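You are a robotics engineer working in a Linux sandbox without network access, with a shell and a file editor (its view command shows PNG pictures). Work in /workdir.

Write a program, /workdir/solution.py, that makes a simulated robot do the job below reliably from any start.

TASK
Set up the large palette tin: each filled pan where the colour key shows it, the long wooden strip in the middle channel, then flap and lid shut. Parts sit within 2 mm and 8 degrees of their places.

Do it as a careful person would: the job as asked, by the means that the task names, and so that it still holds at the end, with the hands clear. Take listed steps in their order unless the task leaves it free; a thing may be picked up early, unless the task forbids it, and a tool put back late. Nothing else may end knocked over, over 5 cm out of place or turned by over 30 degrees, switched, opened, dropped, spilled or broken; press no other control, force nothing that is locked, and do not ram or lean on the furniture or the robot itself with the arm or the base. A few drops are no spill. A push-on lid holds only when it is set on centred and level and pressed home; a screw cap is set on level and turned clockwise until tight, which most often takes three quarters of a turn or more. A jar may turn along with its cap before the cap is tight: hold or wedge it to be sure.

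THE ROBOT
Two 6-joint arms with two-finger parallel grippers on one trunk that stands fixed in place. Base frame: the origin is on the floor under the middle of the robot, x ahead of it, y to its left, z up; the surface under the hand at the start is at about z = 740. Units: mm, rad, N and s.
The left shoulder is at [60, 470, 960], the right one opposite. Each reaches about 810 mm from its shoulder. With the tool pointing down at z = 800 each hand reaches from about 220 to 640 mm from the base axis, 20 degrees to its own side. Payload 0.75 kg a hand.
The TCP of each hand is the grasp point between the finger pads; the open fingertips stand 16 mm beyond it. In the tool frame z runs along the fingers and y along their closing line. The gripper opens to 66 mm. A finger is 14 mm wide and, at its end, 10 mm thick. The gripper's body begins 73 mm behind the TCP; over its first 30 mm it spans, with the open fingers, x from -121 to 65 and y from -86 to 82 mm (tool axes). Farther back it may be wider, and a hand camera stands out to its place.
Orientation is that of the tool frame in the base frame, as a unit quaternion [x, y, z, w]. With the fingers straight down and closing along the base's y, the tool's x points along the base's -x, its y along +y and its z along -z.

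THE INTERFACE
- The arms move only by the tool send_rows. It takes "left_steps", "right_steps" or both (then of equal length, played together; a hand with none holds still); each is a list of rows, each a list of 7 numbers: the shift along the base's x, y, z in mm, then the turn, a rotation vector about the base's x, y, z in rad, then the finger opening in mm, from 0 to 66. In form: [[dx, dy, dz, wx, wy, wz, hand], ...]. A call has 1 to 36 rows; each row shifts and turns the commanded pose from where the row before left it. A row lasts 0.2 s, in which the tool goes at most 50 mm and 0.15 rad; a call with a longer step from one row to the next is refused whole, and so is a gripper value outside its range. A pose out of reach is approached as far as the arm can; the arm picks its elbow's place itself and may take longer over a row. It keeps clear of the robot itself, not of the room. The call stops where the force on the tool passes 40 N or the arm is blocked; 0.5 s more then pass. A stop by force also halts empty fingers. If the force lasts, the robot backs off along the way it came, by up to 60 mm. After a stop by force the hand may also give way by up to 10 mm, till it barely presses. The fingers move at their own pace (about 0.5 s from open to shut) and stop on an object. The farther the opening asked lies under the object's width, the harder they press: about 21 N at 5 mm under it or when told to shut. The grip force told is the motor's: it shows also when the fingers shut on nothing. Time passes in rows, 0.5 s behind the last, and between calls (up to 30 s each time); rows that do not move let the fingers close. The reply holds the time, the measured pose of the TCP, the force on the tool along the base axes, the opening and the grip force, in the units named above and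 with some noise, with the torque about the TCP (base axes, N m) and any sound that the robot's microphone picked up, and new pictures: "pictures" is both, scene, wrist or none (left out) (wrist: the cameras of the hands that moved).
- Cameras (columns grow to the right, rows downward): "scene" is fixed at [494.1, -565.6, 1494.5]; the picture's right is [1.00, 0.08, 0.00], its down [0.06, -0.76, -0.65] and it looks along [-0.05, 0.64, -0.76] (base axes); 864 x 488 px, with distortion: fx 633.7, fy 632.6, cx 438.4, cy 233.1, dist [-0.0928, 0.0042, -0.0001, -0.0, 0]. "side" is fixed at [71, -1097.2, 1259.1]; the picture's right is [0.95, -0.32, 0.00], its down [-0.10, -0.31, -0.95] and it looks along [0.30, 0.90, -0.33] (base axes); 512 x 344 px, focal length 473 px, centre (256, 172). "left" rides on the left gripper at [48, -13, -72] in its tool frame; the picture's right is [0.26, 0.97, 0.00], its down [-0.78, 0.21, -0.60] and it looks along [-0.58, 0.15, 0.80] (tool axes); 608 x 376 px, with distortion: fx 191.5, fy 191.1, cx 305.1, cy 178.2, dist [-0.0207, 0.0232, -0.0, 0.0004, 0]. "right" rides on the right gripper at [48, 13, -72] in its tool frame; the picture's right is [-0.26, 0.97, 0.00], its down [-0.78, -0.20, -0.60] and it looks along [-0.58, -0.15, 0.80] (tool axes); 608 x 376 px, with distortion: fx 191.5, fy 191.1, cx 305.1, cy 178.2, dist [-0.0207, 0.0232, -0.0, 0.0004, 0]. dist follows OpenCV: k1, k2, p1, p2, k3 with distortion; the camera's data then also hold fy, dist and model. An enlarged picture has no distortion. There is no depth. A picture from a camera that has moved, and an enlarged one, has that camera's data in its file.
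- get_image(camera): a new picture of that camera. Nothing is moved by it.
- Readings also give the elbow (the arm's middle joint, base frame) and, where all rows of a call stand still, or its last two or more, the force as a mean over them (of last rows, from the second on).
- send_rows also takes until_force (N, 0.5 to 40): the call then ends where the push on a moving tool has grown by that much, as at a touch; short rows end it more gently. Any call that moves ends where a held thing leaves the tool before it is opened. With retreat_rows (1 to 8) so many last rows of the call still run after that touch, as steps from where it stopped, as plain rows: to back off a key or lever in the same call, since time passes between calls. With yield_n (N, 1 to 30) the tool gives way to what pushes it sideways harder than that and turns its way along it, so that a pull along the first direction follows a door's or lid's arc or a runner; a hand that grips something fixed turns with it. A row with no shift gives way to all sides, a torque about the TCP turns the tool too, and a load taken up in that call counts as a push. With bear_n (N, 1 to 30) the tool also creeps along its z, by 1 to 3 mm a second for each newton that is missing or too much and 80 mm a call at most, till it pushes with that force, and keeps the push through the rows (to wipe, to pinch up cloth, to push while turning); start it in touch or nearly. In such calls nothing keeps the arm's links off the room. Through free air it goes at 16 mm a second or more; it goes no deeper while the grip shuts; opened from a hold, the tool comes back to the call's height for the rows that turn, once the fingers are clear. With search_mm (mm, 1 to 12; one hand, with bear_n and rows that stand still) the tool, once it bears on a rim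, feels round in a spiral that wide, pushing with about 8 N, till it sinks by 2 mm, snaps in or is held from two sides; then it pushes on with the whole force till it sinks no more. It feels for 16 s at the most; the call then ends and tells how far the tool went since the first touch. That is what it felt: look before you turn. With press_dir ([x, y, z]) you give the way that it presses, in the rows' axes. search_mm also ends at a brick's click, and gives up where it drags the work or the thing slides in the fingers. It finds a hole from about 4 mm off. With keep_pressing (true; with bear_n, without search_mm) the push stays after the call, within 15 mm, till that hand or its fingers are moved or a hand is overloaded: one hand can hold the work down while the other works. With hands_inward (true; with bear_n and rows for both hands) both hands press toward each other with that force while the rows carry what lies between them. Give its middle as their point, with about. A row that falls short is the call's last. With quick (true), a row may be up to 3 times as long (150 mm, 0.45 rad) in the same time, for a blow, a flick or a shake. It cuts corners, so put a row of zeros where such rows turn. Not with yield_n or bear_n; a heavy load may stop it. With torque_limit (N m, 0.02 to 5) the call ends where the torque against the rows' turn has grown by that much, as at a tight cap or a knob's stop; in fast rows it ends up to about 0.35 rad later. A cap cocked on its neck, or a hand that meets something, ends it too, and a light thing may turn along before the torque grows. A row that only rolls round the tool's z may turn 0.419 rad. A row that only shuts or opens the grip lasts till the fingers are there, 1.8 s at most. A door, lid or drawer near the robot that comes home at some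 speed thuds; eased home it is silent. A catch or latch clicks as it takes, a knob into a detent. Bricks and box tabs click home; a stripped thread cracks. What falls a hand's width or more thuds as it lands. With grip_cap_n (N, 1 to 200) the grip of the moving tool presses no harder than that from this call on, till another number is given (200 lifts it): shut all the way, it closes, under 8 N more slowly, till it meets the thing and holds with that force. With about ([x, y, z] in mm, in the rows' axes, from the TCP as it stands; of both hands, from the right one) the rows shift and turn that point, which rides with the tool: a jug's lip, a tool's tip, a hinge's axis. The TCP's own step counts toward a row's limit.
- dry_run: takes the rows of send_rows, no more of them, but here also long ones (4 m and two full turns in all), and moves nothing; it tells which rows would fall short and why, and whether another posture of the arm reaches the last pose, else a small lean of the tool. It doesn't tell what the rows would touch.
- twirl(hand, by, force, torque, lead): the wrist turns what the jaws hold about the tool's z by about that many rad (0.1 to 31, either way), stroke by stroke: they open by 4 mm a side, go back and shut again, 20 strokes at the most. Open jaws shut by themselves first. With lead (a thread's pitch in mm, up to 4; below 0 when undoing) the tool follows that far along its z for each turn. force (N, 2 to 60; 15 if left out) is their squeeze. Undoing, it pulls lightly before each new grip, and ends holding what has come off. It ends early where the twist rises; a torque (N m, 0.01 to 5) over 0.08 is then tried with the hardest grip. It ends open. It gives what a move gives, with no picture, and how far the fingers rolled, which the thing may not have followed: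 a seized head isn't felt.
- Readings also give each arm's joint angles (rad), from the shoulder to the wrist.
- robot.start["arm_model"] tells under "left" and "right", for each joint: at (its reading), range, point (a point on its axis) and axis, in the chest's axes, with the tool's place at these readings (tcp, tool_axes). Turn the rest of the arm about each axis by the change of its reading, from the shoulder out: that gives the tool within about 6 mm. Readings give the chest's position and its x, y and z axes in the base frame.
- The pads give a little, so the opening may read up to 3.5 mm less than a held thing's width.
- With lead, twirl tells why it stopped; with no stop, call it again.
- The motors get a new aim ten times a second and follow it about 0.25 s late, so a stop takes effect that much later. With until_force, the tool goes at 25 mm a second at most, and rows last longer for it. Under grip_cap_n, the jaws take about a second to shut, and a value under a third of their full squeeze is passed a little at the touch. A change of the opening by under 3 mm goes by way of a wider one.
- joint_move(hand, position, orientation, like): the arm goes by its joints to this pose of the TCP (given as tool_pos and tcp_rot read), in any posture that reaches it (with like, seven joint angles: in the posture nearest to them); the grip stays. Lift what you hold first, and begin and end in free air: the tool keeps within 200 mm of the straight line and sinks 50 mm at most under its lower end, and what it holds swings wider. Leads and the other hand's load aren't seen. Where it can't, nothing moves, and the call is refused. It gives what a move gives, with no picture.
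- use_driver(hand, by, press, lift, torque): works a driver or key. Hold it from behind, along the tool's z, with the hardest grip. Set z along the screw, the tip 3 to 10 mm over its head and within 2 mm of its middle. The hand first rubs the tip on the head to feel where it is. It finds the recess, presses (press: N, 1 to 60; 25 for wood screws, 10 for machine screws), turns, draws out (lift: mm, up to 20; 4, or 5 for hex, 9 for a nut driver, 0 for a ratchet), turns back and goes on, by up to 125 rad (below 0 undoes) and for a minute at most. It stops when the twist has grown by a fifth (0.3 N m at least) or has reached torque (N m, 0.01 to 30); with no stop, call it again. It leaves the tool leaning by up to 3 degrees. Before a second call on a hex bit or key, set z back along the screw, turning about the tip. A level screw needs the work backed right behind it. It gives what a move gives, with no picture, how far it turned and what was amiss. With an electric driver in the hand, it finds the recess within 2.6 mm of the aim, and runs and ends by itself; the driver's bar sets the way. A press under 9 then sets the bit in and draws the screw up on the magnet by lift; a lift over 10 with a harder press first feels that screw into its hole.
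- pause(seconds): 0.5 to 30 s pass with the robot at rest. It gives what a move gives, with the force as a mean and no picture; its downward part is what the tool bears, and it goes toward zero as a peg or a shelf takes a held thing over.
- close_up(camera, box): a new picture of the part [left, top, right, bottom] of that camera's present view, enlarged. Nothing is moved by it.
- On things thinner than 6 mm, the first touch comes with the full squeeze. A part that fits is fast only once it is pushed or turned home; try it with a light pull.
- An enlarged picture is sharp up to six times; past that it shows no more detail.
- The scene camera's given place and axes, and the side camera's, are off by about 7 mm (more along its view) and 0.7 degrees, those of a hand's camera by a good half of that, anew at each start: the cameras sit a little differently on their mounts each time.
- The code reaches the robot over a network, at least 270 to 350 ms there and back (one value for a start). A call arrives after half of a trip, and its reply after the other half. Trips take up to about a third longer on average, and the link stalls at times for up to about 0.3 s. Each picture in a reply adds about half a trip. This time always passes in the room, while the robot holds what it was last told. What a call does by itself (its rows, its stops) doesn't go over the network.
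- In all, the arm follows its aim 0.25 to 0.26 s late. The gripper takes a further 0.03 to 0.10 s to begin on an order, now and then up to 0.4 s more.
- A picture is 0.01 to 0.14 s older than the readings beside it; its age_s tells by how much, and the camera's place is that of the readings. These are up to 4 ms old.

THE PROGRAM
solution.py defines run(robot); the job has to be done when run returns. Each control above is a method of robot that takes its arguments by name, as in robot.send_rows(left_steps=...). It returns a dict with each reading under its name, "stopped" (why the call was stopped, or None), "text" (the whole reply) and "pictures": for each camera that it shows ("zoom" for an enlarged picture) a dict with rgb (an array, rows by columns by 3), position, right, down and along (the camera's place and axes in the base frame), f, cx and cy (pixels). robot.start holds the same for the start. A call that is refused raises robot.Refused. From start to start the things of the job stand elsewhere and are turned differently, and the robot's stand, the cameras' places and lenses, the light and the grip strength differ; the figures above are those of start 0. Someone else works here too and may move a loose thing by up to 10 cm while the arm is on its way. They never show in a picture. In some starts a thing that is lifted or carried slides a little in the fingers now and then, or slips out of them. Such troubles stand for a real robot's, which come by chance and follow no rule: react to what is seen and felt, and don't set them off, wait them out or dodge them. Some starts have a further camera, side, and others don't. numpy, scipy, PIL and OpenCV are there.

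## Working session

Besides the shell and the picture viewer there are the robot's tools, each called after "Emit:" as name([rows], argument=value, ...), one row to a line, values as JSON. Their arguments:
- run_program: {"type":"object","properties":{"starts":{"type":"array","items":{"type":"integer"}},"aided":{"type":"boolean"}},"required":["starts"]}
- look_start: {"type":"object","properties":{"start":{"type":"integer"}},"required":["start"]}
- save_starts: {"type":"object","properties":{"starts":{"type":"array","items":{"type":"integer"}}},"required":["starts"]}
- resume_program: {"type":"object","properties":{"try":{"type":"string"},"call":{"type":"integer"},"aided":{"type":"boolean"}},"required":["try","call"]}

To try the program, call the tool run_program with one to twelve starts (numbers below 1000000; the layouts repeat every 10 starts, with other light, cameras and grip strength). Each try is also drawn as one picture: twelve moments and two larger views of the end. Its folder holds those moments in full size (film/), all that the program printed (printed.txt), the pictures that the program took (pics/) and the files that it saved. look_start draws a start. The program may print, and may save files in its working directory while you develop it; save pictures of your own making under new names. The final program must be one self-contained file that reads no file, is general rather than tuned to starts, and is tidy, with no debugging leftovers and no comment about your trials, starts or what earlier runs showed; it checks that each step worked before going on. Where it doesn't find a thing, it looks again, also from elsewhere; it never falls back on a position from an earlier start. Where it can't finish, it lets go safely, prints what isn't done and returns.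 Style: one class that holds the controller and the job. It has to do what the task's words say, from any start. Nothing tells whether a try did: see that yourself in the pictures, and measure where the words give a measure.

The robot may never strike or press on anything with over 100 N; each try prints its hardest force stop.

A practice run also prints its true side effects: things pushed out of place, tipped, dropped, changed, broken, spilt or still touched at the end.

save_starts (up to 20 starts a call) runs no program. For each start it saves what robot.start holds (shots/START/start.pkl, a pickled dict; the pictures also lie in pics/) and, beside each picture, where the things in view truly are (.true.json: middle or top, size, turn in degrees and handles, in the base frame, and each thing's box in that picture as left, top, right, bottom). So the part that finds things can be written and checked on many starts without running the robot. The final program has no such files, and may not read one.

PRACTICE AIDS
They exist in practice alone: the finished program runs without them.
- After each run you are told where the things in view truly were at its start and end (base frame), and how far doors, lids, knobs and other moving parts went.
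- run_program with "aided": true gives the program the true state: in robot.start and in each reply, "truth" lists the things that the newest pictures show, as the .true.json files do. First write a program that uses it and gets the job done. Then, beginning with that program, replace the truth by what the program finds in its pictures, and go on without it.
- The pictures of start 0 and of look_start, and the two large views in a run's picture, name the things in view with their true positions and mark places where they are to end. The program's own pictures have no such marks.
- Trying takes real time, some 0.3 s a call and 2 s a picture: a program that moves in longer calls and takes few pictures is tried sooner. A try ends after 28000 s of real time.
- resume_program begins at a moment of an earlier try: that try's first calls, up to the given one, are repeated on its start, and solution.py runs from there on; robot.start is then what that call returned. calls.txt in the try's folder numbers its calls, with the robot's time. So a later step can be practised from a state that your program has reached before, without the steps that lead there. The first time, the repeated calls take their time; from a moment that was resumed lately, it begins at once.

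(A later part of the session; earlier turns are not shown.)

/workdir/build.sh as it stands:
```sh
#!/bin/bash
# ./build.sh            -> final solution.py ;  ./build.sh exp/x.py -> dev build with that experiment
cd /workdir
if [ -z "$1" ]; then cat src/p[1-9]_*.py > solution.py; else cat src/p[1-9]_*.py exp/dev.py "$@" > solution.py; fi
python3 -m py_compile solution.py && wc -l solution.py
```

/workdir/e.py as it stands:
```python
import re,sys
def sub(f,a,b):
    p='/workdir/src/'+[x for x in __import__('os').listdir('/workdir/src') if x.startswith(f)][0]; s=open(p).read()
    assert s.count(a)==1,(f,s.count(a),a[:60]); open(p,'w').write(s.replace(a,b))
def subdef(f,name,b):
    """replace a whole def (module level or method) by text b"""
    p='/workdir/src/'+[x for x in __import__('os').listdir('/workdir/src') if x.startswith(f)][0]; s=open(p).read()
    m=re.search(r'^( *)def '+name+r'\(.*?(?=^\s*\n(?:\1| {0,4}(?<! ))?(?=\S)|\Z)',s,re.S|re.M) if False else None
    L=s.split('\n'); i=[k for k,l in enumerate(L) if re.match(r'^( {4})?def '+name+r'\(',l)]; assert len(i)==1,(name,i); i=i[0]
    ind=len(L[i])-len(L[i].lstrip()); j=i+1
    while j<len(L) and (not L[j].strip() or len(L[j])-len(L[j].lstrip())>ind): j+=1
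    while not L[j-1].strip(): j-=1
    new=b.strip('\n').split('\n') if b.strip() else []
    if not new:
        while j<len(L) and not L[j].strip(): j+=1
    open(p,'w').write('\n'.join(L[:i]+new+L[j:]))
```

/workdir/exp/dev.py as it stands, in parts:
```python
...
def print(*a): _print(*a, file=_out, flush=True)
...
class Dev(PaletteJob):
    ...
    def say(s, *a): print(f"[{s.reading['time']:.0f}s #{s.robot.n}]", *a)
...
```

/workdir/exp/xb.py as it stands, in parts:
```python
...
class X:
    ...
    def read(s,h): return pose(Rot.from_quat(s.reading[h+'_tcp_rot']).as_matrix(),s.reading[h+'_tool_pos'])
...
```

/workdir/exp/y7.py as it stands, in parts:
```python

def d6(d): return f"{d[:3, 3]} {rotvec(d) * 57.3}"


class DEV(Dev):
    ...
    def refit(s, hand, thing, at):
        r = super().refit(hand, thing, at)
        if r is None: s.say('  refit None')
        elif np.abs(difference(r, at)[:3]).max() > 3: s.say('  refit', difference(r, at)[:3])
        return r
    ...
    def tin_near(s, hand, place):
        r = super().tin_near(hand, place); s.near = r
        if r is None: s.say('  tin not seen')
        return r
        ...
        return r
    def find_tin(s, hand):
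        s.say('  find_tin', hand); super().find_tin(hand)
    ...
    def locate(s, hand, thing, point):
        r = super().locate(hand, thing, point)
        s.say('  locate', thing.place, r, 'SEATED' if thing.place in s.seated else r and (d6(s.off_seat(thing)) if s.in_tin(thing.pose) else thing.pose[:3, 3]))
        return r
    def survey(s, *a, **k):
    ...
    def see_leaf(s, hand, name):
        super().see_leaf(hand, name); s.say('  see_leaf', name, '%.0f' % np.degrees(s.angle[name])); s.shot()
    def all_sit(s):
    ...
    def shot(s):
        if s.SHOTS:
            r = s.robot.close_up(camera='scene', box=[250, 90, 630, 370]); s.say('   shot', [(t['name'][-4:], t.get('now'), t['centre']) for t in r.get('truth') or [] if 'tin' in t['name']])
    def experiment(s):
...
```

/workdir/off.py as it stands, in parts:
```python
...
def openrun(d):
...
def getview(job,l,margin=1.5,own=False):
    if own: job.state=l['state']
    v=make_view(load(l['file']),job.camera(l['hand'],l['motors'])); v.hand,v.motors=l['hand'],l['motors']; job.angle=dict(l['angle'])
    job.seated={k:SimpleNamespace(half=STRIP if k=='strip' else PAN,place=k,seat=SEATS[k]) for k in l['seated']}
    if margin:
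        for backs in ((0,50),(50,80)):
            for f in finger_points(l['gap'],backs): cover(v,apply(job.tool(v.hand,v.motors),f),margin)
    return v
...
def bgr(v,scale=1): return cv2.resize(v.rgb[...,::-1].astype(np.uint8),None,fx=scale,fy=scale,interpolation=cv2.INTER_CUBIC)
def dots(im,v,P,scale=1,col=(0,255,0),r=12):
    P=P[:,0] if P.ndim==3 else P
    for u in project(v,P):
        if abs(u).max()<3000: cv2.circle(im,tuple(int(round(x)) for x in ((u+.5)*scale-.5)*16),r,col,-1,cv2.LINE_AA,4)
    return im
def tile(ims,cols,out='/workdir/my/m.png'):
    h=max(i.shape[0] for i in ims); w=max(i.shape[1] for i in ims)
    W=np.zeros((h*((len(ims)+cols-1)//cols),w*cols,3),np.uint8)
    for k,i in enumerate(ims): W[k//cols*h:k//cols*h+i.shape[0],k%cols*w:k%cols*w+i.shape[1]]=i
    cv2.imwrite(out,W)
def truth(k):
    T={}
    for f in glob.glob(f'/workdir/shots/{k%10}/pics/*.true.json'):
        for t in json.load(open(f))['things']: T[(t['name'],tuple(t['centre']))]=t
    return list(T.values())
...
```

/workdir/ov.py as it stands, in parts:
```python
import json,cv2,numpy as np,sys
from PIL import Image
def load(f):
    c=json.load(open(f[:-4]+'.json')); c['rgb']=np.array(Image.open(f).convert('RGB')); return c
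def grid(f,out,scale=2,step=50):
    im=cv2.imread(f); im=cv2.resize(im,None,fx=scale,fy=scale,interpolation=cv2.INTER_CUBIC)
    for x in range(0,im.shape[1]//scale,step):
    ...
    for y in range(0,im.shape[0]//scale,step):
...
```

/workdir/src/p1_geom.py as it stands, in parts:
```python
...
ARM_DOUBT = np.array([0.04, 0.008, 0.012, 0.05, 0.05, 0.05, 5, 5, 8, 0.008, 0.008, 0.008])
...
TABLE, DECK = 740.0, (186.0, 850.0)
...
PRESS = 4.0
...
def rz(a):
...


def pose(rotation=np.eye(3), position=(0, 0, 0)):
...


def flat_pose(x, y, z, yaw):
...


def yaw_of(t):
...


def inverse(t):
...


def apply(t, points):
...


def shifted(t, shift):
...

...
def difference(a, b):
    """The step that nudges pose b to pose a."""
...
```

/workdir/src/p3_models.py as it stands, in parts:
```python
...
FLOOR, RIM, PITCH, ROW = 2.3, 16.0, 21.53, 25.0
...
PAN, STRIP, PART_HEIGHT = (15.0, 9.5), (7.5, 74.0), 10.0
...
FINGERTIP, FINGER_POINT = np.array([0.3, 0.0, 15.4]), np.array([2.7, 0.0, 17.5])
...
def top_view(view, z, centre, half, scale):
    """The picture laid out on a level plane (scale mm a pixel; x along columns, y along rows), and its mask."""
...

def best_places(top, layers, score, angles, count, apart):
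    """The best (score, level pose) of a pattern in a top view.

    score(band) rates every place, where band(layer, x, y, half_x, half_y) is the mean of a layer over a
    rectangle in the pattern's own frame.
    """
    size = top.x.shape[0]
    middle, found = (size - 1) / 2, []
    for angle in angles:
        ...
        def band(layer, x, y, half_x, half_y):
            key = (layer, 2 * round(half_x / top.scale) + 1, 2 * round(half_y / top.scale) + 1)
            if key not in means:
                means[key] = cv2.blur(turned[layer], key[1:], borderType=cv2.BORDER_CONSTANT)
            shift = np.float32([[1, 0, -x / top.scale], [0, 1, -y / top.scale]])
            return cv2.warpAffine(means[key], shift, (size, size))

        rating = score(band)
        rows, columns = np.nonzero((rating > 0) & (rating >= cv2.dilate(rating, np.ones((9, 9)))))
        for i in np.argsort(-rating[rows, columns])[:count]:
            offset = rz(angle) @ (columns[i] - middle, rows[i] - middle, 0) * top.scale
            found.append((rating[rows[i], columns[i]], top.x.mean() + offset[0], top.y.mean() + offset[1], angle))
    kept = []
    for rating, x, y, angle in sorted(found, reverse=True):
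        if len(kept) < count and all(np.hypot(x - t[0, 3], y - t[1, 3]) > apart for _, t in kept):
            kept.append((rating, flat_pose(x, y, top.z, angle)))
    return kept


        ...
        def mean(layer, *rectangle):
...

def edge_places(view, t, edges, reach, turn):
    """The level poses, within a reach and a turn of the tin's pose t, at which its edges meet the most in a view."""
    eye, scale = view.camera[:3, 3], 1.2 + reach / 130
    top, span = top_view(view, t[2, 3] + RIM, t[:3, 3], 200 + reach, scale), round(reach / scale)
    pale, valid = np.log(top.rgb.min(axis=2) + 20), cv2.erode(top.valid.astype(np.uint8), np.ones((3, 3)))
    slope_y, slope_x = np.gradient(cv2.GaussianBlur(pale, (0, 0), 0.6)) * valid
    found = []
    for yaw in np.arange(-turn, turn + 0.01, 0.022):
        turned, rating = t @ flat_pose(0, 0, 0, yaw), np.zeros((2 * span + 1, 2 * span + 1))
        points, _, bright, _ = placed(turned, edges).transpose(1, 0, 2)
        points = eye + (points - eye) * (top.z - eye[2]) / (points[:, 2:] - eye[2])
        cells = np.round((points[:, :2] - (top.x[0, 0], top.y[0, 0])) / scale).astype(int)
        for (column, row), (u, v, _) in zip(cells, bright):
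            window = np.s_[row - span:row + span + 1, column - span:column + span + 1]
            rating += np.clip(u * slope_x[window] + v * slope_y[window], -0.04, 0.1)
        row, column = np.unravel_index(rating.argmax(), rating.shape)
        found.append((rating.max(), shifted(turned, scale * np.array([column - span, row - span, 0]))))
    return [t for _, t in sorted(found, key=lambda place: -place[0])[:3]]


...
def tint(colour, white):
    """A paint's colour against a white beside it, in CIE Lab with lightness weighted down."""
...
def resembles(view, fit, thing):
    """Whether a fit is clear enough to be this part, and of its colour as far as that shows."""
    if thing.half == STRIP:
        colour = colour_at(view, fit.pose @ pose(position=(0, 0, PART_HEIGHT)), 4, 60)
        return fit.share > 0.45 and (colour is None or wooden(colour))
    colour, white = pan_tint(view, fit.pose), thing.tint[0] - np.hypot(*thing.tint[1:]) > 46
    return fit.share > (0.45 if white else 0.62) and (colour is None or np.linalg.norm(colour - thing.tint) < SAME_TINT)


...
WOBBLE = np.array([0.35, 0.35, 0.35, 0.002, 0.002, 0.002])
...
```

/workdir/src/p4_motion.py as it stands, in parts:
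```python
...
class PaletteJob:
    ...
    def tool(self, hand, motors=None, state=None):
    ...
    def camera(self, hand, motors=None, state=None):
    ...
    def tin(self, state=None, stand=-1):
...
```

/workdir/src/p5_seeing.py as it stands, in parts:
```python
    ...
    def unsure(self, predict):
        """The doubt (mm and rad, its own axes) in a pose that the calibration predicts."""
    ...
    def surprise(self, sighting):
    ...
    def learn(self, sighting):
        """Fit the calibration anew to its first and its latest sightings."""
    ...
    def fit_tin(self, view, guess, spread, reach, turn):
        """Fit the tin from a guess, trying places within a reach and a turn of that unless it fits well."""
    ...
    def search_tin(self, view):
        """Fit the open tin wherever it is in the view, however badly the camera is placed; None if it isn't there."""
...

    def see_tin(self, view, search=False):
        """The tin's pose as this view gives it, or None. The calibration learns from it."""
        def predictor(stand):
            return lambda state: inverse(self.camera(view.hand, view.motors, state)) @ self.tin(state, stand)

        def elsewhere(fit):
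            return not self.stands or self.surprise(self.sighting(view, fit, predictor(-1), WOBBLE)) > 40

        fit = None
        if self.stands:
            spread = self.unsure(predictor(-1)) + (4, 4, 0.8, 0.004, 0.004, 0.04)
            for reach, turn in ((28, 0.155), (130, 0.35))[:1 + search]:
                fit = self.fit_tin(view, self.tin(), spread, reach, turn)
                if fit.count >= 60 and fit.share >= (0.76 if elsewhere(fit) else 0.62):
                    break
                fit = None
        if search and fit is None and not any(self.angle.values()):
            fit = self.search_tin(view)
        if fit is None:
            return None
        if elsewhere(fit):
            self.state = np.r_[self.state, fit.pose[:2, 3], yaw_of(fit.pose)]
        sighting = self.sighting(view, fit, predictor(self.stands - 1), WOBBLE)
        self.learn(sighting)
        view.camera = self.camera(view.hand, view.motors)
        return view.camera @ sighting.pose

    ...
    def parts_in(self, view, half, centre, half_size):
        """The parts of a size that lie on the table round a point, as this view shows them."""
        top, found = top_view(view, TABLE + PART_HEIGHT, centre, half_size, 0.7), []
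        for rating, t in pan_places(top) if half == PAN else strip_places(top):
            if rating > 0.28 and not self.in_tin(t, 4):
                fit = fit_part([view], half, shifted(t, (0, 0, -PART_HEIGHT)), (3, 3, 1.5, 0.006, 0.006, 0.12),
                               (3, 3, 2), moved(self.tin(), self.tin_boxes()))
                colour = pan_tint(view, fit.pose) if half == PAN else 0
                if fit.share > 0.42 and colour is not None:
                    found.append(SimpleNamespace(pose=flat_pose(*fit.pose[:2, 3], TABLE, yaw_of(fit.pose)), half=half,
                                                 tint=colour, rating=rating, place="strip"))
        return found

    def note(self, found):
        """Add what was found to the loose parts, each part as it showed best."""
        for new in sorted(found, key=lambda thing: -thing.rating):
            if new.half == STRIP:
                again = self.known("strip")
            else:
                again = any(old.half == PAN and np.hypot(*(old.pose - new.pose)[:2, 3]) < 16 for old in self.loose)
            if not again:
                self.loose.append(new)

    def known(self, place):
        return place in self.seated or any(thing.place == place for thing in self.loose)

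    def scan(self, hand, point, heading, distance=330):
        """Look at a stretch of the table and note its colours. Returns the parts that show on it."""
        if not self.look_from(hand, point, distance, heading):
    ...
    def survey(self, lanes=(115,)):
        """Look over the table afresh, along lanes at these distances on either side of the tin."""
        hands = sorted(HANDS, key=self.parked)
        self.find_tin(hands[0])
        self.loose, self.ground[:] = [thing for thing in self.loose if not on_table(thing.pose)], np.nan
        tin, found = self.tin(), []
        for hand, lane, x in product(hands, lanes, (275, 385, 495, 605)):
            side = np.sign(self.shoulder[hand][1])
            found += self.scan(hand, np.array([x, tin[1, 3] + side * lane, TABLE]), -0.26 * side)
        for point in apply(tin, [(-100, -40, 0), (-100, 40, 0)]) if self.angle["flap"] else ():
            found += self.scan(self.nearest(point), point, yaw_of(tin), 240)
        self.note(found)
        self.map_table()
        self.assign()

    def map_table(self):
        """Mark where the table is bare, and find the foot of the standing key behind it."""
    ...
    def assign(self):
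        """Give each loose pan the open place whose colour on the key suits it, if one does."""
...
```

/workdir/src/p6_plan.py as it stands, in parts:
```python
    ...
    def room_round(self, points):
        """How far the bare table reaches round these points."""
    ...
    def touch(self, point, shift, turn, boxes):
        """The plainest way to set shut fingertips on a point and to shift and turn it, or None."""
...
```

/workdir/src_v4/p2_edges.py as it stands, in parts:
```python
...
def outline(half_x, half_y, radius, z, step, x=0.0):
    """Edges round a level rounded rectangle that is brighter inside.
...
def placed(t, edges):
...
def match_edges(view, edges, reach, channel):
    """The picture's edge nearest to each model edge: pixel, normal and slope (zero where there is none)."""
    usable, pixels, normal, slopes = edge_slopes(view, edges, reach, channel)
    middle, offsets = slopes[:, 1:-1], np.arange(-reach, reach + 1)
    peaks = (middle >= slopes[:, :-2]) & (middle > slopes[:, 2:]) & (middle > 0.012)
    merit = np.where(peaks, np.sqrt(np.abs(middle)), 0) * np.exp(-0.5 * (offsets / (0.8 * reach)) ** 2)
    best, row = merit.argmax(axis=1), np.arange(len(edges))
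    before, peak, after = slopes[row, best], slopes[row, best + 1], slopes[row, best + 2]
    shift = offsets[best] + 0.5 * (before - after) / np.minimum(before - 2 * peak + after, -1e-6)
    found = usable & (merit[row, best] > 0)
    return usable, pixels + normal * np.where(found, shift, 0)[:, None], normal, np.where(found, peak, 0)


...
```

```bash
cd /workdir && python3 - <<'EOF'
exec(open('/workdir/e.py').read())
subdef('p3','edge_places','''
def edge_places(view, t, edges, reach, turn):
    """The level poses, within a reach and a turn of the tin's pose t, at which its edges meet the most in a view."""
    eye, scale = view.camera[:3, 3], 1.2 + reach / 130
    top, span = top_view(view, t[2, 3] + RIM, t[:3, 3], 200 + reach, scale), round(reach / scale)
    pale, valid = np.log(top.rgb.min(axis=2) + 20), cv2.erode(top.valid.astype(np.uint8), np.ones((3, 3)))
    slope_y, slope_x = np.gradient(cv2.GaussianBlur(pale, (0, 0), 0.6)) * valid
    turned = [t @ flat_pose(0, 0, 0, yaw) for yaw in np.arange(-turn, turn + 0.01, 0.022)]
    ratings = np.zeros((len(turned), 2 * span + 1, 2 * span + 1))
    for t, rating in zip(turned, ratings):
        points, _, bright, _ = placed(t, edges).transpose(1, 0, 2)
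        points = eye + (points - eye) * (top.z - eye[2]) / (points[:, 2:] - eye[2])
        cells = np.round((points[:, :2] - (top.x[0, 0], top.y[0, 0])) / scale).astype(int)
        for (column, row), (u, v, _) in zip(cells, bright):
            window = np.s_[row - span:row + span + 1, column - span:column + span + 1]
            rating += np.clip(u * slope_x[window] + v * slope_y[window], -0.04, 0.1)
    return [shifted(turned[ratings[:, row, column].argmax()], scale * np.array([column - span, row - span, 0]))
            for row, column in peaks(ratings.max(axis=0), 3)]
''')
sub('p3','''def best_places(''','''def peaks(rating, count):
    """The rows and columns of the highest peaks above zero."""
    cells = np.argwhere((rating > 0) & (rating >= cv2.dilate(rating, np.ones((9, 9)))))
    return cells[np.argsort(-rating[tuple(cells.T)])[:count]]


def best_places(''')
sub('p3','''        rows, columns = np.nonzero((rating > 0) & (rating >= cv2.dilate(rating, np.ones((9, 9)))))
        for i in np.argsort(-rating[rows, columns])[:count]:
            offset = rz(angle) @ (columns[i] - middle, rows[i] - middle, 0) * top.scale
            found.append((rating[rows[i], columns[i]], top.x.mean() + offset[0], top.y.mean() + offset[1], angle))
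''','''        for row, column in peaks(rating, count):
            offset = rz(angle) @ (column - middle, row - middle, 0) * top.scale
            found.append((rating[row, column], top.x.mean() + offset[0], top.y.mean() + offset[1], angle))
''')
sub('p2','''    peaks = (middle >= slopes''','''    crests = (middle >= slopes''')
sub('p2','np.where(peaks, np.sqrt','np.where(crests, np.sqrt')
subdef('p5','see_tin','''
    def see_tin(self, view, search=False):
        """The tin's pose as this view gives it, or None. The calibration learns from it."""
        def predictor(stand):
            return lambda state: inverse(self.camera(view.hand, view.motors, state)) @ self.tin(state, stand)

        def credible(fit):
            near = np.abs(fit.pose - self.tin())[:2, 3].max() < 9
            return fit.count >= 60 and fit.share >= (0.62 if near else 0.76) + 0.1 * (fit.count < 100)

        fit = None
        if self.stands:
            spread = self.unsure(predictor(-1)) + (4, 4, 0.8, 0.004, 0.004, 0.04)
            scopes = ((28, 0.155), (130, 0.35))[:1 + search]
            fit = next(filter(credible, (self.fit_tin(view, self.tin(), spread, *scope) for scope in scopes)), None)
        if search and (fit is None or fit.share < 0.8) and not any(self.angle.values()):
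            fit = max(filter(None, (fit, self.search_tin(view))), key=lambda fit: fit.score, default=None)
        if fit is None:
            return None
        if not self.stands or self.surprise(self.sighting(view, fit, predictor(-1), WOBBLE)) > 40:
            self.state = np.r_[self.state, fit.pose[:2, 3], yaw_of(fit.pose)]
        sighting = self.sighting(view, fit, predictor(self.stands - 1), WOBBLE)
        self.learn(sighting)
        view.camera = self.camera(view.hand, view.motors)
        return view.camera @ sighting.pose
''')
EOF
cat > t43.py <<'EOF'
exec(open('off.py').read())
# replay the calibration of logged runs
import time
for r in sys.argv[1:]:
    job,L=openrun(r); job.state=np.zeros(24); job.doubt=np.diag(np.r_[ARM_DOUBT,ARM_DOUBT]**2); out=[]; t0=time.time()
    for l in L[:15]:
        size=np.linalg.norm(l['points'][1]-l['points'][0])
        if size<150: continue
        v=getview(job,l,3); s=job.search_tin(v); n=job.stands; t=job.see_tin(v,True)
        out.append(f"{'S' if s else '-'}{'%.2f'%s.share if s else ''}{'T' if t is not None else 'x'}{'N' if job.stands>n else ''}")
    print(r,' '.join(out),job.state[-3:],f'{time.time()-t0:.0f}s',flush=True)
EOF
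python3 t43.py 023_start12 023_start11 023_start10 015_start8 & python3 t43.py 024_start14 024_start18 022_start0 015_start1 015_start2; wait
```

```text
024_start14 S0.96TN S0.98T S0.97T S0.95T S0.96T S0.95T S0.94T S0.96T S0.92T S0.97T S0.89T S0.93T -T [426.07 -49.36   0.01] 24s
023_start12 S0.83TN S0.97T -T S0.96T S0.95T S0.93T S0.97T S0.96T S0.95T -T S0.93T S0.95T -T [ 420.   -168.95    0.02] 25s
024_start18 S0.98TN -T -T S0.96T -T -T S1.00T S0.96T S1.00T -T S0.95T S0.89T S0.90T [429.39 -38.28  -1.52] 23s
023_start11 S0.98TN S0.98T S0.97T S0.94T S0.94T S0.95T S0.94T S0.97T S0.94T S0.97T S0.95T S0.93T -T [443.94 -44.68  -0.04] 23s
023_start10 S0.91TN S0.98T S0.90T S0.99T S0.95T S0.97T S0.96T S0.96T S0.96T S0.95T -T S0.91T S0.92T [428.65 -49.68   0.03] 23s
022_start0 S0.89TN S0.98T S0.95T S0.95T S0.95T S0.95T S0.95T S0.96T S0.94T S0.98T S0.93T S0.92T -T [428.43 -49.71   0.03] 24s
015_start1 S0.87TN S0.98T S0.99T S0.93T S0.95T S0.93T S0.97T -T S0.93T S0.97T S0.95T [442.59 -45.17  -0.04] 22s
015_start8 S0.92TN S0.90T -T S0.83T S0.97T -T S0.97T -T -T S0.99T S0.94T S0.96T S0.95T [430.72 -37.55  -1.51] 28s
015_start2 S0.82TN S0.96T -T S0.95T S0.94T S0.93T S0.98T S0.97T S0.95T -T S0.95T S0.96T -T [ 419.27 -168.71    0.02] 27s
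```

```bash
cd /workdir && cat > t44.py <<'EOF'
exec(open('off.py').read())
# replay surveys
import time,re
for r in sys.argv[1:]:
    job,L=openrun(r); txt=open(f'runs/{r}/dev.txt').read(); n0=int(re.search(r'#(\d+)\] SURVEY',txt)[1]); found=[]; t0=time.time()
    V=[l for l in L if l['n']<=n0][-8:]; job.ground[:]=np.nan; job.look_from=lambda *a:True
    for l in V:
        v=getview(job,l,own=True); job.view_of=lambda *a:v; job.see_tin=lambda v:None
        found+=job.scan(l['hand'],l['points'].mean(0),0)
    job.note(found); job.map_table(); job.assign()
    T=[t for t in truth(int(r.split('start')[1])) if 'pan' in t['name'] or 'strip' in t['name']]
    off=np.array(job.tin()[:2,3])-[t for t in truth(int(r.split('start')[1])) if t['name']=='large palette tin'][0]['centre'][:2]
    print(r,f'{time.time()-t0:.0f}s',len(job.loose),len(T),'strips',[(round(float(t.rating),2),(t.pose[:2,3]-off).round().tolist()) for t in found if t.half==STRIP],'true',[t['centre'][:2] for t in T if 'strip' in t['name']])
    for t in job.loose:
        d=min(np.hypot(*(t.pose[:2,3]-off-u['centre'][:2])) for u in T)
        if d>6 or t.place is None: print('   odd',t.place,t.pose[:2,3],round(t.rating,2),round(d),t.tint)
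    print('   white',sorted(round(float(t.tint[0]-np.hypot(*t.tint[1:]))) for t in job.loose if t.half==PAN)[-3:],sorted(round(float(t[0]-np.hypot(*t[1:]))) for t in job.key.values())[-3:])
EOF
python3 t44.py 023_start12 023_start11 023_start10 & python3 t44.py 024_start14 024_start18 022_start0; wait
```

```text
024_start14 45s 12 15 strips [(0.34, [510.0, 64.0]), (0.65, [512.0, 64.0]), (0.42, [509.0, 64.0])] true [[516.0, 63.0]]
   white [12, 37, 64] [25, 35, 68]
024_start18 46s 15 14 strips [(0.3, [218.0, -294.0]), (0.28, [640.0, -145.0]), (0.44, [500.0, 89.0]), (0.37, [499.0, 89.0])] true [[500.0, 89.0]]
   odd None [640.07 -71.57] 0.46 40 [60.34 -0.81 -0.84]
   odd None [689.63 105.86] 0.33 140 [59.25 -0.66 -0.78]
   white [58, 59, 60] [30, 35, 66]
022_start0 40s 12 14 strips [(0.61, [220.0, -291.0]), (0.47, [219.0, -251.0]), (0.29, [354.0, -349.0]), (0.29, [375.0, -234.0]), (0.44, [217.0, -73.0]), (0.6, [443.0, 68.0]), (0.51, [443.0, 67.0])] true [[444.0, 67.0]]
   white [31, 34, 64] [26, 34, 66]
023_start12 47s 14 15 strips [(0.62, [218.0, -409.0]), (0.45, [489.0, -45.0]), (0.69, [492.0, -45.0]), (0.37, [494.0, -45.0])] true [[495.0, -44.0]]
   white [25, 34, 62] [29, 35, 68]
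023_start11 49s 11 14 strips [(0.42, [490.0, 68.0]), (0.66, [490.0, 67.0]), (0.36, [490.0, 67.0])] true [[490.0, 68.0]]
   white [28, 32, 60] [30, 37, 69]
023_start10 36s 11 14 strips [(0.63, [220.0, -292.0]), (0.42, [220.0, -254.0]), (0.39, [405.0, -346.0]), (0.31, [354.0, -347.0]), (0.29, [375.0, -234.0]), (0.6, [443.0, 68.0]), (0.52, [443.0, 67.0])] true [[444.0, 67.0]]
   white [29, 34, 63] [26, 34, 66]
```

```bash
cd /workdir && python3 - <<'EOF'
exec(open('/workdir/e.py').read())
sub('p5','top_view(view, TABLE + PART_HEIGHT, centre, half_size, 0.7), []','top_view(view, TABLE + PART_HEIGHT, centre, half_size, 0.7 if half == PAN else 1.5), []')
subdef('p5','note','''
    def note(self, found):
        """Add what was found with bare table round it to the loose parts, each part as it showed best."""
        def on_bare(thing):
            ring = outline(thing.half[0] + 12, thing.half[1] + 12, 10, 0, 5)[:, 0]
            return np.mean(self.room_round(apply(thing.pose, ring)) > 1)

        for new in sorted(found, key=lambda thing: -thing.rating * on_bare(thing)):
            if new.half == STRIP:
                again = self.known("strip")
            else:
                again = any(old.half == PAN and np.hypot(*(old.pose - new.pose)[:2, 3]) < 16 for old in self.loose)
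            if not again and on_bare(new) > 0.12:
                self.loose.append(new)
''')
sub('p5','''        self.note(found)
        self.map_table()
''','''        self.map_table()
        self.note(found)
''')
sub('p3','return fit.share > 0.45 and (colour is None or wooden','return fit.share > 0.55 and (colour is None or wooden')
EOF
sed -i 's/job.note(found); job.map_table()/job.map_table(); job.note(found)/' t44.py
sed -i "s/(round(float(t.rating),2),(t.pose/(round(float(t.rating),2),ob(t),(t.pose/; s/^for r in sys.argv/ob=lambda t:round(float(np.mean(job.room_round(apply(t.pose,outline(t.half[0]+12,t.half[1]+12,10,0,5)[:,0]))>1)),2)\nfor r in sys.argv/; s/print('   white'.*/print('   ring',sorted(ob(t) for t in found if t.half==PAN)[:8])/" t44.py
python3 t44.py 023_start12 023_start11 023_start10 & python3 t44.py 024_start14 024_start18 022_start0; wait
```

```text
024_start14 16s 12 15 strips [(0.33, 0.9, [510.0, 64.0]), (0.65, 0.9, [513.0, 64.0]), (0.42, 0.0, [704.0, -78.0]), (0.41, 0.9, [514.0, 64.0])] true [[516.0, 63.0]]
   ring [0.36, 0.5, 0.53, 0.69, 0.72, 0.86, 1.0, 1.0]
024_start18 13s 14 14 strips [(0.34, 0.45, [217.0, 6.0]), (0.31, 0.29, [218.0, -293.0]), (0.45, 0.7, [500.0, 89.0]), (0.36, 0.7, [499.0, 89.0])] true [[500.0, 89.0]]
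   odd None [640.07 -71.57] 0.46 40 [60.34 -0.81 -0.84]
   ring [0.0, 0.39, 0.5, 0.56, 0.64, 0.64, 0.67, 0.83]
022_start0 11s 12 14 strips [(0.61, 0.34, [220.0, -290.0]), (0.45, 0.44, [219.0, -249.0]), (0.28, 1.0, [374.0, -230.0]), (0.59, 1.0, [443.0, 68.0]), (0.5, 1.0, [443.0, 67.0])] true [[444.0, 67.0]]
   ring [0.58, 0.92, 1.0, 1.0, 1.0, 1.0, 1.0, 1.0]
023_start12 18s 14 15 strips [(0.29, 0.78, [426.0, -276.0]), (0.44, 0.69, [352.0, -457.0]), (0.44, 1.0, [494.0, -45.0]), (0.67, 1.0, [495.0, -45.0]), (0.37, 1.0, [494.0, -45.0])] true [[495.0, -44.0]]
   ring [0.78, 0.86, 0.89, 0.92, 0.92, 1.0, 1.0, 1.0]
023_start11 12s 11 14 strips [(0.41, 1.0, [490.0, 68.0]), (0.65, 1.0, [490.0, 67.0]), (0.35, 1.0, [490.0, 67.0])] true [[490.0, 68.0]]
   ring [0.67, 0.67, 0.78, 0.89, 1.0, 1.0, 1.0, 1.0]
023_start10 11s 11 14 strips [(0.63, 0.34, [220.0, -290.0]), (0.43, 0.4, [220.0, -266.0]), (0.3, 0.65, [354.0, -347.0]), (0.29, 1.0, [375.0, -230.0]), (0.59, 1.0, [443.0, 68.0]), (0.51, 1.0, [443.0, 67.0])] true [[444.0, 67.0]]
   ring [0.92, 1.0, 1.0, 1.0, 1.0, 1.0, 1.0, 1.0]
```

```bash
cd /workdir && cat > t45.py <<'EOF'
exec(open('off.py').read())
import re
r='024_start18'; job,L=openrun(r); n0=int(re.search(r'#(\d+)\] SURVEY',open(f'runs/{r}/dev.txt').read())[1]); V=[l for l in L if l['n']<=n0][-8:]; ims=[]
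print(job.card_foot)
for l in (V[3],V[7]):
    v=getview(job,l,own=True); ims.append(dots(bgr(v),v,np.array([[640,-71.5,750.]]),1,(0,0,255),50))
tile(ims,2)
EOF
python3 t45.py
```

```text
634.0
```

View /workdir/my/m.png

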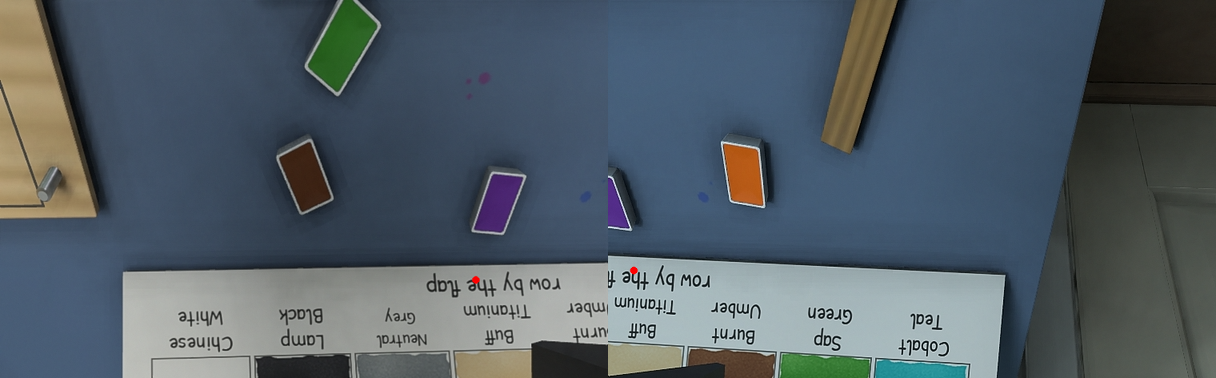

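```bash
cd /workdir && python3 - <<'EOF'
exec(open('/workdir/e.py').read())
sub('p5','if not again and on_bare(new) > 0.12:','if not again and on_bare(new) > 0.12 and new.pose[0, 3] < self.card_foot:')
s=open('/workdir/exp/y7.py').read()
s=s.replace('''        r = super().refit(hand, thing, at)
        if r is None: s.say('  refit None')
        elif np.abs(difference(r, at)[:3]).max() > 3: s.say('  refit', difference(r, at)[:3])''','''        r = super().refit(hand, thing, at)
        if r is None: s.say('  refit None', SH[-1])
        elif np.abs(difference(r, at)[:3]).max() > 3 or SH[-1][0] < 0.8: s.say('  refit', difference(r, at)[:3], SH[-1])''')
s=s.replace("else thing.pose[:3, 3]))\n","else thing.pose[:3, 3]), SH[-1:])\n")
s=s.replace('''def d6(d)''','''SH = []
_resembles = resembles
def resembles(view, fit, thing):
    SH.append((round(float(fit.share), 2), int(fit.count))); return _resembles(view, fit, thing)
def d6(d)''')
s=s.replace('''        r = super().tin_near(hand, place); s.near = r
        if r is None: s.say('  tin not seen')''','''        r = super().tin_near(hand, place); s.near = r
        if r is None: s.say('  tin not seen', s.tf)''')
s=s.replace('''    def find_tin(s''','''    def fit_tin(s, *a):
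        f = super().fit_tin(*a); s.tf = (round(float(f.share), 2), int(f.count)); return f
    def two_views(s, *a):
        n = s.robot.n; r = super().two_views(*a)
        if len(r) < 2 or s.robot.n - n > 5: s.say('  two_views', len(r), s.robot.n - n, s.tf)
        return r
    def press(s, touch, depth=PRESS):
        s.say('  press', touch.name, depth); super().press(touch, depth)
    def rise(s, hand, gap=None):
        if s.gap[hand] == 0: s.say('  tip', apply(inverse(s.tin()) @ s.tool(hand), FINGERTIP), s.reading[hand + '_ft_force'])
        return super().rise(hand, gap)
    def find_tin(s''')
s=s.replace("'%.0f' % np.degrees(s.angle[name]))","'%.0f' % np.degrees(s.angle[name]), s.tf)")
s=s.replace("[(t['name'][-4:], t.get('now'), t['centre']) for t in r.get('truth') or [] if 'tin' in t['name']]","[(t.get('now'), t['centre'], t.get('yaw')) for t in r.get('truth') or [] if 'tin' in t['name']]")
open('/workdir/exp/y7.py','w').write(s)
EOF
./build.sh exp/y7.py && python3 t30.py 0 8
```

```text
2185 solution.py
0 21s 17 r0.4/-14/19 r1.7/0/19 r0.2/-7/19 r2.4/-20/19 r0.1/0/19 r1.5/-14/19 r2.2/14/30 l2.6/26/19 r2.8/20/30 r2.9/-20/30 l1.3/-7/19->[246   8] r1.2/-7/19 FLAP r2.3/-7/19->[246  -8] FLAP r1.6/-7/19->[246 -56] r1.9/-20/19 r1.5/-14/19 S l2.4/-20/15
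8 21s 17 l0.4/-14/19 r0.6/-14/19 r0.2/7/19 r2.3/0/30 r1.7/0/19 r1.8/-7/19 r1.9/20/19 r0.3/-7/19 r2.2/-14/19 r2.2/-14/30 l3.7/-20/19 r12.6/43/19->[278  -8] r1.7/0/19 DRAG l c5.3 [-42.  17.] l3.6/26/19 S l3.3/14/15->[294   8] S r1.2/-7/15
```

Emit:
run_program(starts=[20,21,23,24,25,28], aided=true)

```text
start 20: the program ran to its end; ended at 1663 s after 699 calls; force stops 0; side effects: none; picture: runs/025_start20/film.png
truly, at the start (base frame, mm): large palette tin middle [434.0, -51.0, 748.0], turned -89.0 degrees; filled pan middle [250.0, 48.0, 745.0], turned 48.0 degrees; filled pan middle [331.0, -127.0, 745.0], turned 157.0 degrees; filled pan middle [441.0, 114.0, 745.0], turned -149.0 degrees; filled pan middle [284.0, -80.0, 745.0], turned 42.0 degrees; filled pan middle [522.0, -162.0, 745.0], turned -85.0 degrees; filled pan middle [285.0, -205.0, 745.0], turned 85.0 degrees; filled pan middle [269.0, 125.0, 745.0], turned -70.0 degrees; filled pan middle [323.0, 78.0, 745.0], turned -160.0 degrees; filled pan middle [460.0, -169.0, 745.0], turned -65.0 degrees; filled pan middle [433.0, -227.0, 745.0], turned 94.0 degrees; filled pan middle [580.0, -189.0, 745.0], turned 66.0 degrees; filled pan middle [380.0, -179.0, 745.0], turned -61.0 degrees; filled pan middle [563.0, 106.0, 745.0], turned 106.0 degrees; long wooden strip middle [444.0, 67.0, 745.0], turned 3.0 degrees; large tin flap middle [337.0, -54.0, 757.0], turned to 180.0 degrees (shut 0.0, open 180.0)
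truly, at the end (base frame, mm): large palette tin middle [434.0, -58.0, 748.0], turned -90.0 degrees; filled pan middle [460.0, 6.0, 748.0], turned -90.0 degrees; filled pan middle [459.0, -15.0, 748.0], turned 90.0 degrees; filled pan middle [459.0, -37.0, 748.0], turned -90.0 degrees; filled pan middle [459.0, -58.0, 748.0], turned -90.0 degrees; filled pan middle [459.0, -80.0, 748.0], turned -91.0 degrees; filled pan middle [459.0, -102.0, 748.0], turned -90.0 degrees; filled pan middle [409.0, 7.0, 748.0], turned 89.0 degrees; filled pan middle [409.0, -15.0, 748.0], turned 89.0 degrees; filled pan middle [409.0, -36.0, 748.0], turned 89.0 degrees; filled pan middle [409.0, -58.0, 748.0], turned 89.0 degrees; filled pan middle [408.0, -80.0, 748.0], turned 89.0 degrees; filled pan middle [408.0, -102.0, 748.0], turned -91.0 degrees; filled pan middle [408.0, -123.0, 748.0], turned -91.0 degrees; long wooden strip middle [434.0, -58.0, 748.0], turned -90.0 degrees; thumb nut middle [295.0, -353.0, 746.0], turned -90.0 degrees
truly, parts that move: large tin flap turns from 0 (shut) to 180 (open) degrees: 180 at the start, -0 to 180 on the way, -0 at the end; large tin lid turns from 0 (shut) to 180 (open) degrees: 180 at the start, -0 to 180 on the way, -0 at the end

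start 21: the program ran to its end; ended at 1792 s after 721 calls; force stops 0; side effects: none; picture: runs/025_start21/film.png
truly, at the start (base frame, mm): large palette tin middle [441.0, -44.0, 748.0], turned -92.0 degrees; filled pan middle [294.0, 110.0, 745.0], turned 21.0 degrees; filled pan middle [405.0, -226.0, 745.0], turned -54.0 degrees; filled pan middle [351.0, 126.0, 745.0], turned 15.0 degrees; filled pan middle [245.0, -230.0, 745.0], turned 121.0 degrees; filled pan middle [552.0, -144.0, 745.0], turned -86.0 degrees; filled pan middle [511.0, -222.0, 745.0], turned -52.0 degrees; filled pan middle [268.0, -1.0, 745.0], turned -105.0 degrees; filled pan middle [320.0, 36.0, 745.0], turned -84.0 degrees; filled pan middle [305.0, -96.0, 745.0], turned 161.0 degrees; filled pan middle [390.0, -165.0, 745.0], turned -177.0 degrees; filled pan middle [520.0, 145.0, 745.0], turned 134.0 degrees; filled pan middle [338.0, -154.0, 745.0], turned 113.0 degrees; filled pan middle [452.0, 112.0, 745.0], turned 77.0 degrees; long wooden strip middle [490.0, 68.0, 745.0], turned -3.0 degrees; large tin flap middle [344.0, -41.0, 757.0], turned to 180.0 degrees (shut 0.0, open 180.0)
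truly, at the end (base frame, mm): large palette tin middle [442.0, -44.0, 748.0], turned -92.0 degrees; filled pan middle [470.0, 20.0, 748.0], turned 88.0 degrees; filled pan middle [468.0, -1.0, 748.0], turned 88.0 degrees; filled pan middle [468.0, -23.0, 748.0], turned 88.0 degrees; filled pan middle [467.0, -45.0, 748.0], turned -92.0 degrees; filled pan middle [466.0, -88.0, 748.0], turned 88.0 degrees; filled pan middle [420.0, 22.0, 748.0], turned 88.0 degrees; filled pan middle [418.0, 0.0, 748.0], turned 88.0 degrees; filled pan middle [418.0, -21.0, 748.0], turned -92.0 degrees; filled pan middle [417.0, -43.0, 748.0], turned -92.0 degrees; filled pan middle [416.0, -65.0, 748.0], turned 88.0 degrees; filled pan middle [416.0, -86.0, 748.0], turned 88.0 degrees; filled pan middle [415.0, -108.0, 748.0], turned 88.0 degrees; long wooden strip middle [442.0, -41.0, 751.0], turned -92.0 degrees; thumb nut middle [295.0, -353.0, 746.0], turned -90.0 degrees; thumb nut middle [295.0, -297.0, 746.0], turned -90.0 degrees
truly, parts that move: large tin flap turns from 0 (shut) to 180 (open) degrees: 180 at the start, 2.1 to 180 on the way, 2.1 at the end; large tin lid turns from 0 (shut) to 180 (open) degrees: 180 at the start, -0 to 180 on the way, -0 at the end

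start 23: the program ran to its end; ended at 1696 s after 680 calls; force stops 0; side effects: none; picture: runs/025_start23/film.png
truly, at the start (base frame, mm): large palette tin middle [450.0, -108.0, 748.0], turned -89.0 degrees; filled pan middle [351.0, 53.0, 745.0], turned 96.0 degrees; filled pan middle [476.0, 58.0, 745.0], turned 82.0 degrees; filled pan middle [331.0, -7.0, 745.0], turned -47.0 degrees; filled pan middle [460.0, -285.0, 745.0], turned -161.0 degrees; filled pan middle [561.0, -204.0, 745.0], turned -75.0 degrees; filled pan middle [423.0, -232.0, 745.0], turned 166.0 degrees; filled pan middle [605.0, 63.0, 745.0], turned -35.0 degrees; filled pan middle [304.0, 97.0, 745.0], turned -169.0 degrees; filled pan middle [418.0, 68.0, 745.0], turned 142.0 degrees; filled pan middle [512.0, -284.0, 745.0], turned 140.0 degrees; filled pan middle [351.0, -193.0, 745.0], turned -81.0 degrees; filled pan middle [626.0, -284.0, 745.0], turned 171.0 degrees; filled pan middle [565.0, -261.0, 745.0], turned 163.0 degrees; filled pan middle [542.0, 73.0, 745.0], turned -148.0 degrees; long wooden strip middle [555.0, 6.0, 745.0], turned -1.0 degrees
truly, at the end (base frame, mm): large palette tin middle [432.0, -88.0, 748.0], turned -100.0 degrees; filled pan middle [468.0, -28.0, 748.0], turned 80.0 degrees; filled pan middle [464.0, -49.0, 748.0], turned 80.0 degrees; filled pan middle [461.0, -71.0, 748.0], turned 80.0 degrees; filled pan middle [457.0, -92.0, 748.0], turned 80.0 degrees; filled pan middle [454.0, -113.0, 748.0], turned 80.0 degrees; filled pan middle [450.0, -135.0, 748.0], turned 80.0 degrees; filled pan middle [446.0, -156.0, 748.0], turned -100.0 degrees; filled pan middle [419.0, -19.0, 748.0], turned 80.0 degrees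; filled pan middle [415.0, -40.0, 748.0], turned 80.0 degrees; filled pan middle [411.0, -62.0, 748.0], turned 80.0 degrees; filled pan middle [407.0, -83.0, 748.0], turned -100.0 degrees; filled pan middle [404.0, -105.0, 748.0], turned -100.0 degrees; filled pan middle [401.0, -126.0, 748.0], turned 80.0 degrees; filled pan middle [397.0, -147.0, 748.0], turned 80.0 degrees; long wooden strip middle [432.0, -88.0, 748.0], turned -100.0 degrees

start 24: the program ran to its end; ended at 1580 s after 651 calls; force stops 0; side effects: none; picture: runs/025_start24/film.png
truly, at the start (base frame, mm): large palette tin middle [420.0, -55.0, 748.0], turned -90.0 degrees; filled pan middle [270.0, 103.0, 745.0], turned 103.0 degrees; filled pan middle [386.0, -179.0, 745.0], turned -88.0 degrees; filled pan middle [430.0, 148.0, 745.0], turned 91.0 degrees; filled pan middle [269.0, -197.0, 745.0], turned -144.0 degrees; filled pan middle [514.0, -182.0, 745.0], turned -64.0 degrees; filled pan middle [448.0, -216.0, 745.0], turned 159.0 degrees; filled pan middle [287.0, -37.0, 745.0], turned -121.0 degrees; filled pan middle [488.0, 142.0, 745.0], turned 94.0 degrees; filled pan middle [587.0, -153.0, 745.0], turned -53.0 degrees; filled pan middle [573.0, -238.0, 745.0], turned -27.0 degrees; filled pan middle [333.0, -135.0, 745.0], turned 144.0 degrees; filled pan middle [306.0, -246.0, 745.0], turned 72.0 degrees; filled pan middle [243.0, -279.0, 745.0], turned 98.0 degrees; filled pan middle [602.0, -15.0, 745.0], turned -67.0 degrees; long wooden strip middle [516.0, 63.0, 745.0], turned 0.0 degrees
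truly, at the end (base frame, mm): large palette tin middle [421.0, -61.0, 748.0], turned -91.0 degrees; filled pan middle [447.0, 3.0, 748.0], turned -91.0 degrees; filled pan middle [447.0, -18.0, 748.0], turned 89.0 degrees; filled pan middle [447.0, -40.0, 748.0], turned 89.0 degrees; filled pan middle [446.0, -62.0, 748.0], turned 89.0 degrees; filled pan middle [446.0, -83.0, 748.0], turned 89.0 degrees; filled pan middle [446.0, -105.0, 748.0], turned 89.0 degrees; filled pan middle [445.0, -127.0, 748.0], turned 89.0 degrees; filled pan middle [397.0, 4.0, 748.0], turned 89.0 degrees; filled pan middle [397.0, -17.0, 748.0], turned -91.0 degrees; filled pan middle [397.0, -39.0, 748.0], turned -91.0 degrees; filled pan middle [396.0, -60.0, 748.0], turned 89.0 degrees; filled pan middle [396.0, -82.0, 748.0], turned -91.0 degrees; filled pan middle [395.0, -103.0, 748.0], turned 89.0 degrees; filled pan middle [395.0, -125.0, 748.0], turned -92.0 degrees; long wooden strip middle [421.0, -64.0, 751.0], turned -91.0 degrees

start 25: the program ran to its end; ended at 1502 s after 608 calls; force stops 0; side effects: none; picture: runs/025_start25/film.png
truly, at the start (base frame, mm): large palette tin middle [439.0, -4.0, 748.0], turned -95.0 degrees; filled pan middle [268.0, 122.0, 745.0], turned -175.0 degrees; filled pan middle [318.0, -127.0, 745.0], turned 146.0 degrees; filled pan middle [577.0, 174.0, 745.0], turned 156.0 degrees; filled pan middle [291.0, -12.0, 745.0], turned -171.0 degrees; filled pan middle [500.0, -137.0, 745.0], turned -106.0 degrees; filled pan middle [393.0, -182.0, 745.0], turned -23.0 degrees; filled pan middle [413.0, 176.0, 745.0], turned -67.0 degrees; filled pan middle [332.0, 196.0, 745.0], turned -144.0 degrees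; filled pan middle [327.0, 113.0, 745.0], turned 64.0 degrees; filled pan middle [498.0, -186.0, 745.0], turned 23.0 degrees; filled pan middle [425.0, -128.0, 745.0], turned -108.0 degrees; filled pan middle [449.0, -187.0, 745.0], turned 44.0 degrees; filled pan middle [585.0, -154.0, 745.0], turned -88.0 degrees; filled pan middle [464.0, 177.0, 745.0], turned -29.0 degrees; long wooden strip middle [491.0, 119.0, 745.0], turned -4.0 degrees
truly, at the end (base frame, mm): large palette tin middle [440.0, 1.0, 748.0], turned -96.0 degrees; filled pan middle [472.0, 62.0, 748.0], turned -95.0 degrees; filled pan middle [470.0, 41.0, 748.0], turned 85.0 degrees; filled pan middle [467.0, 19.0, 748.0], turned -96.0 degrees; filled pan middle [465.0, -2.0, 748.0], turned -96.0 degrees; filled pan middle [463.0, -23.0, 748.0], turned -96.0 degrees; filled pan middle [460.0, -45.0, 748.0], turned 84.0 degrees; filled pan middle [458.0, -66.0, 748.0], turned 83.0 degrees; filled pan middle [422.0, 67.0, 748.0], turned -96.0 degrees; filled pan middle [420.0, 46.0, 748.0], turned 84.0 degrees; filled pan middle [417.0, 24.0, 748.0], turned 84.0 degrees; filled pan middle [415.0, 3.0, 748.0], turned -96.0 degrees; filled pan middle [413.0, -19.0, 748.0], turned 84.0 degrees; filled pan middle [410.0, -40.0, 748.0], turned -96.0 degrees; filled pan middle [409.0, -61.0, 748.0], turned -96.0 degrees; long wooden strip middle [441.0, 1.0, 748.0], turned -96.0 degrees

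start 28: the program ran to its end; ended at 2276 s after 906 calls; force stops 0; side effects: none; picture: runs/025_start28/film.png
truly, at the start (base frame, mm): large palette tin middle [427.0, -39.0, 748.0], turned -177.0 degrees; filled pan middle [374.0, 121.0, 745.0], turned 163.0 degrees; filled pan middle [296.0, -251.0, 745.0], turned 2.0 degrees; filled pan middle [583.0, 13.0, 745.0], turned 82.0 degrees; filled pan middle [256.0, -191.0, 745.0], turned -131.0 degrees; filled pan middle [446.0, -208.0, 745.0], turned -77.0 degrees; filled pan middle [599.0, -68.0, 745.0], turned -96.0 degrees; filled pan middle [289.0, -38.0, 745.0], turned 91.0 degrees; filled pan middle [535.0, -154.0, 745.0], turned -124.0 degrees; filled pan middle [586.0, -169.0, 745.0], turned -66.0 degrees; filled pan middle [365.0, -228.0, 745.0], turned 36.0 degrees; filled pan middle [309.0, -134.0, 745.0], turned -123.0 degrees; filled pan middle [249.0, -129.0, 745.0], turned 170.0 degrees; filled pan middle [322.0, 125.0, 745.0], turned 58.0 degrees; long wooden strip middle [500.0, 89.0, 745.0], turned -23.0 degrees; large tin flap middle [422.0, 58.0, 757.0], turned to 180.0 degrees (shut 0.0, open 180.0)
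truly, at the end (base frame, mm): large palette tin middle [443.0, -37.0, 748.0], turned 177.0 degrees; filled pan middle [506.0, -65.0, 748.0], turned -3.0 degrees; filled pan middle [485.0, -64.0, 748.0], turned 177.0 degrees; filled pan middle [556.0, 40.0, 745.0], turned 81.0 degrees; filled pan middle [441.0, -62.0, 748.0], turned 177.0 degrees; filled pan middle [419.0, -61.0, 748.0], turned 177.0 degrees; filled pan middle [398.0, -59.0, 748.0], turned -3.0 degrees; filled pan middle [376.0, -58.0, 748.0], turned -3.0 degrees; filled pan middle [509.0, -15.0, 748.0], turned -3.0 degrees; filled pan middle [487.0, -15.0, 748.0], turned -3.0 degrees; filled pan middle [466.0, -13.0, 748.0], turned -3.0 degrees; filled pan middle [444.0, -12.0, 748.0], turned 177.0 degrees; filled pan middle [423.0, -11.0, 748.0], turned -4.0 degrees; filled pan middle [401.0, -9.0, 748.0], turned -3.0 degrees; filled pan middle [379.0, -8.0, 748.0], turned -3.0 degrees; long wooden strip middle [508.0, 84.0, 745.0], turned -23.0 degrees
truly, parts that move: large tin flap turns from 0 (shut) to 180 (open) degrees: 180 at the start, 93.3 to 180 on the way, 180 at the end; large tin lid turns from 0 (shut) to 180 (open) degrees: 179.4 at the start, 179.4 to 180 on the way, 180 at the end
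```

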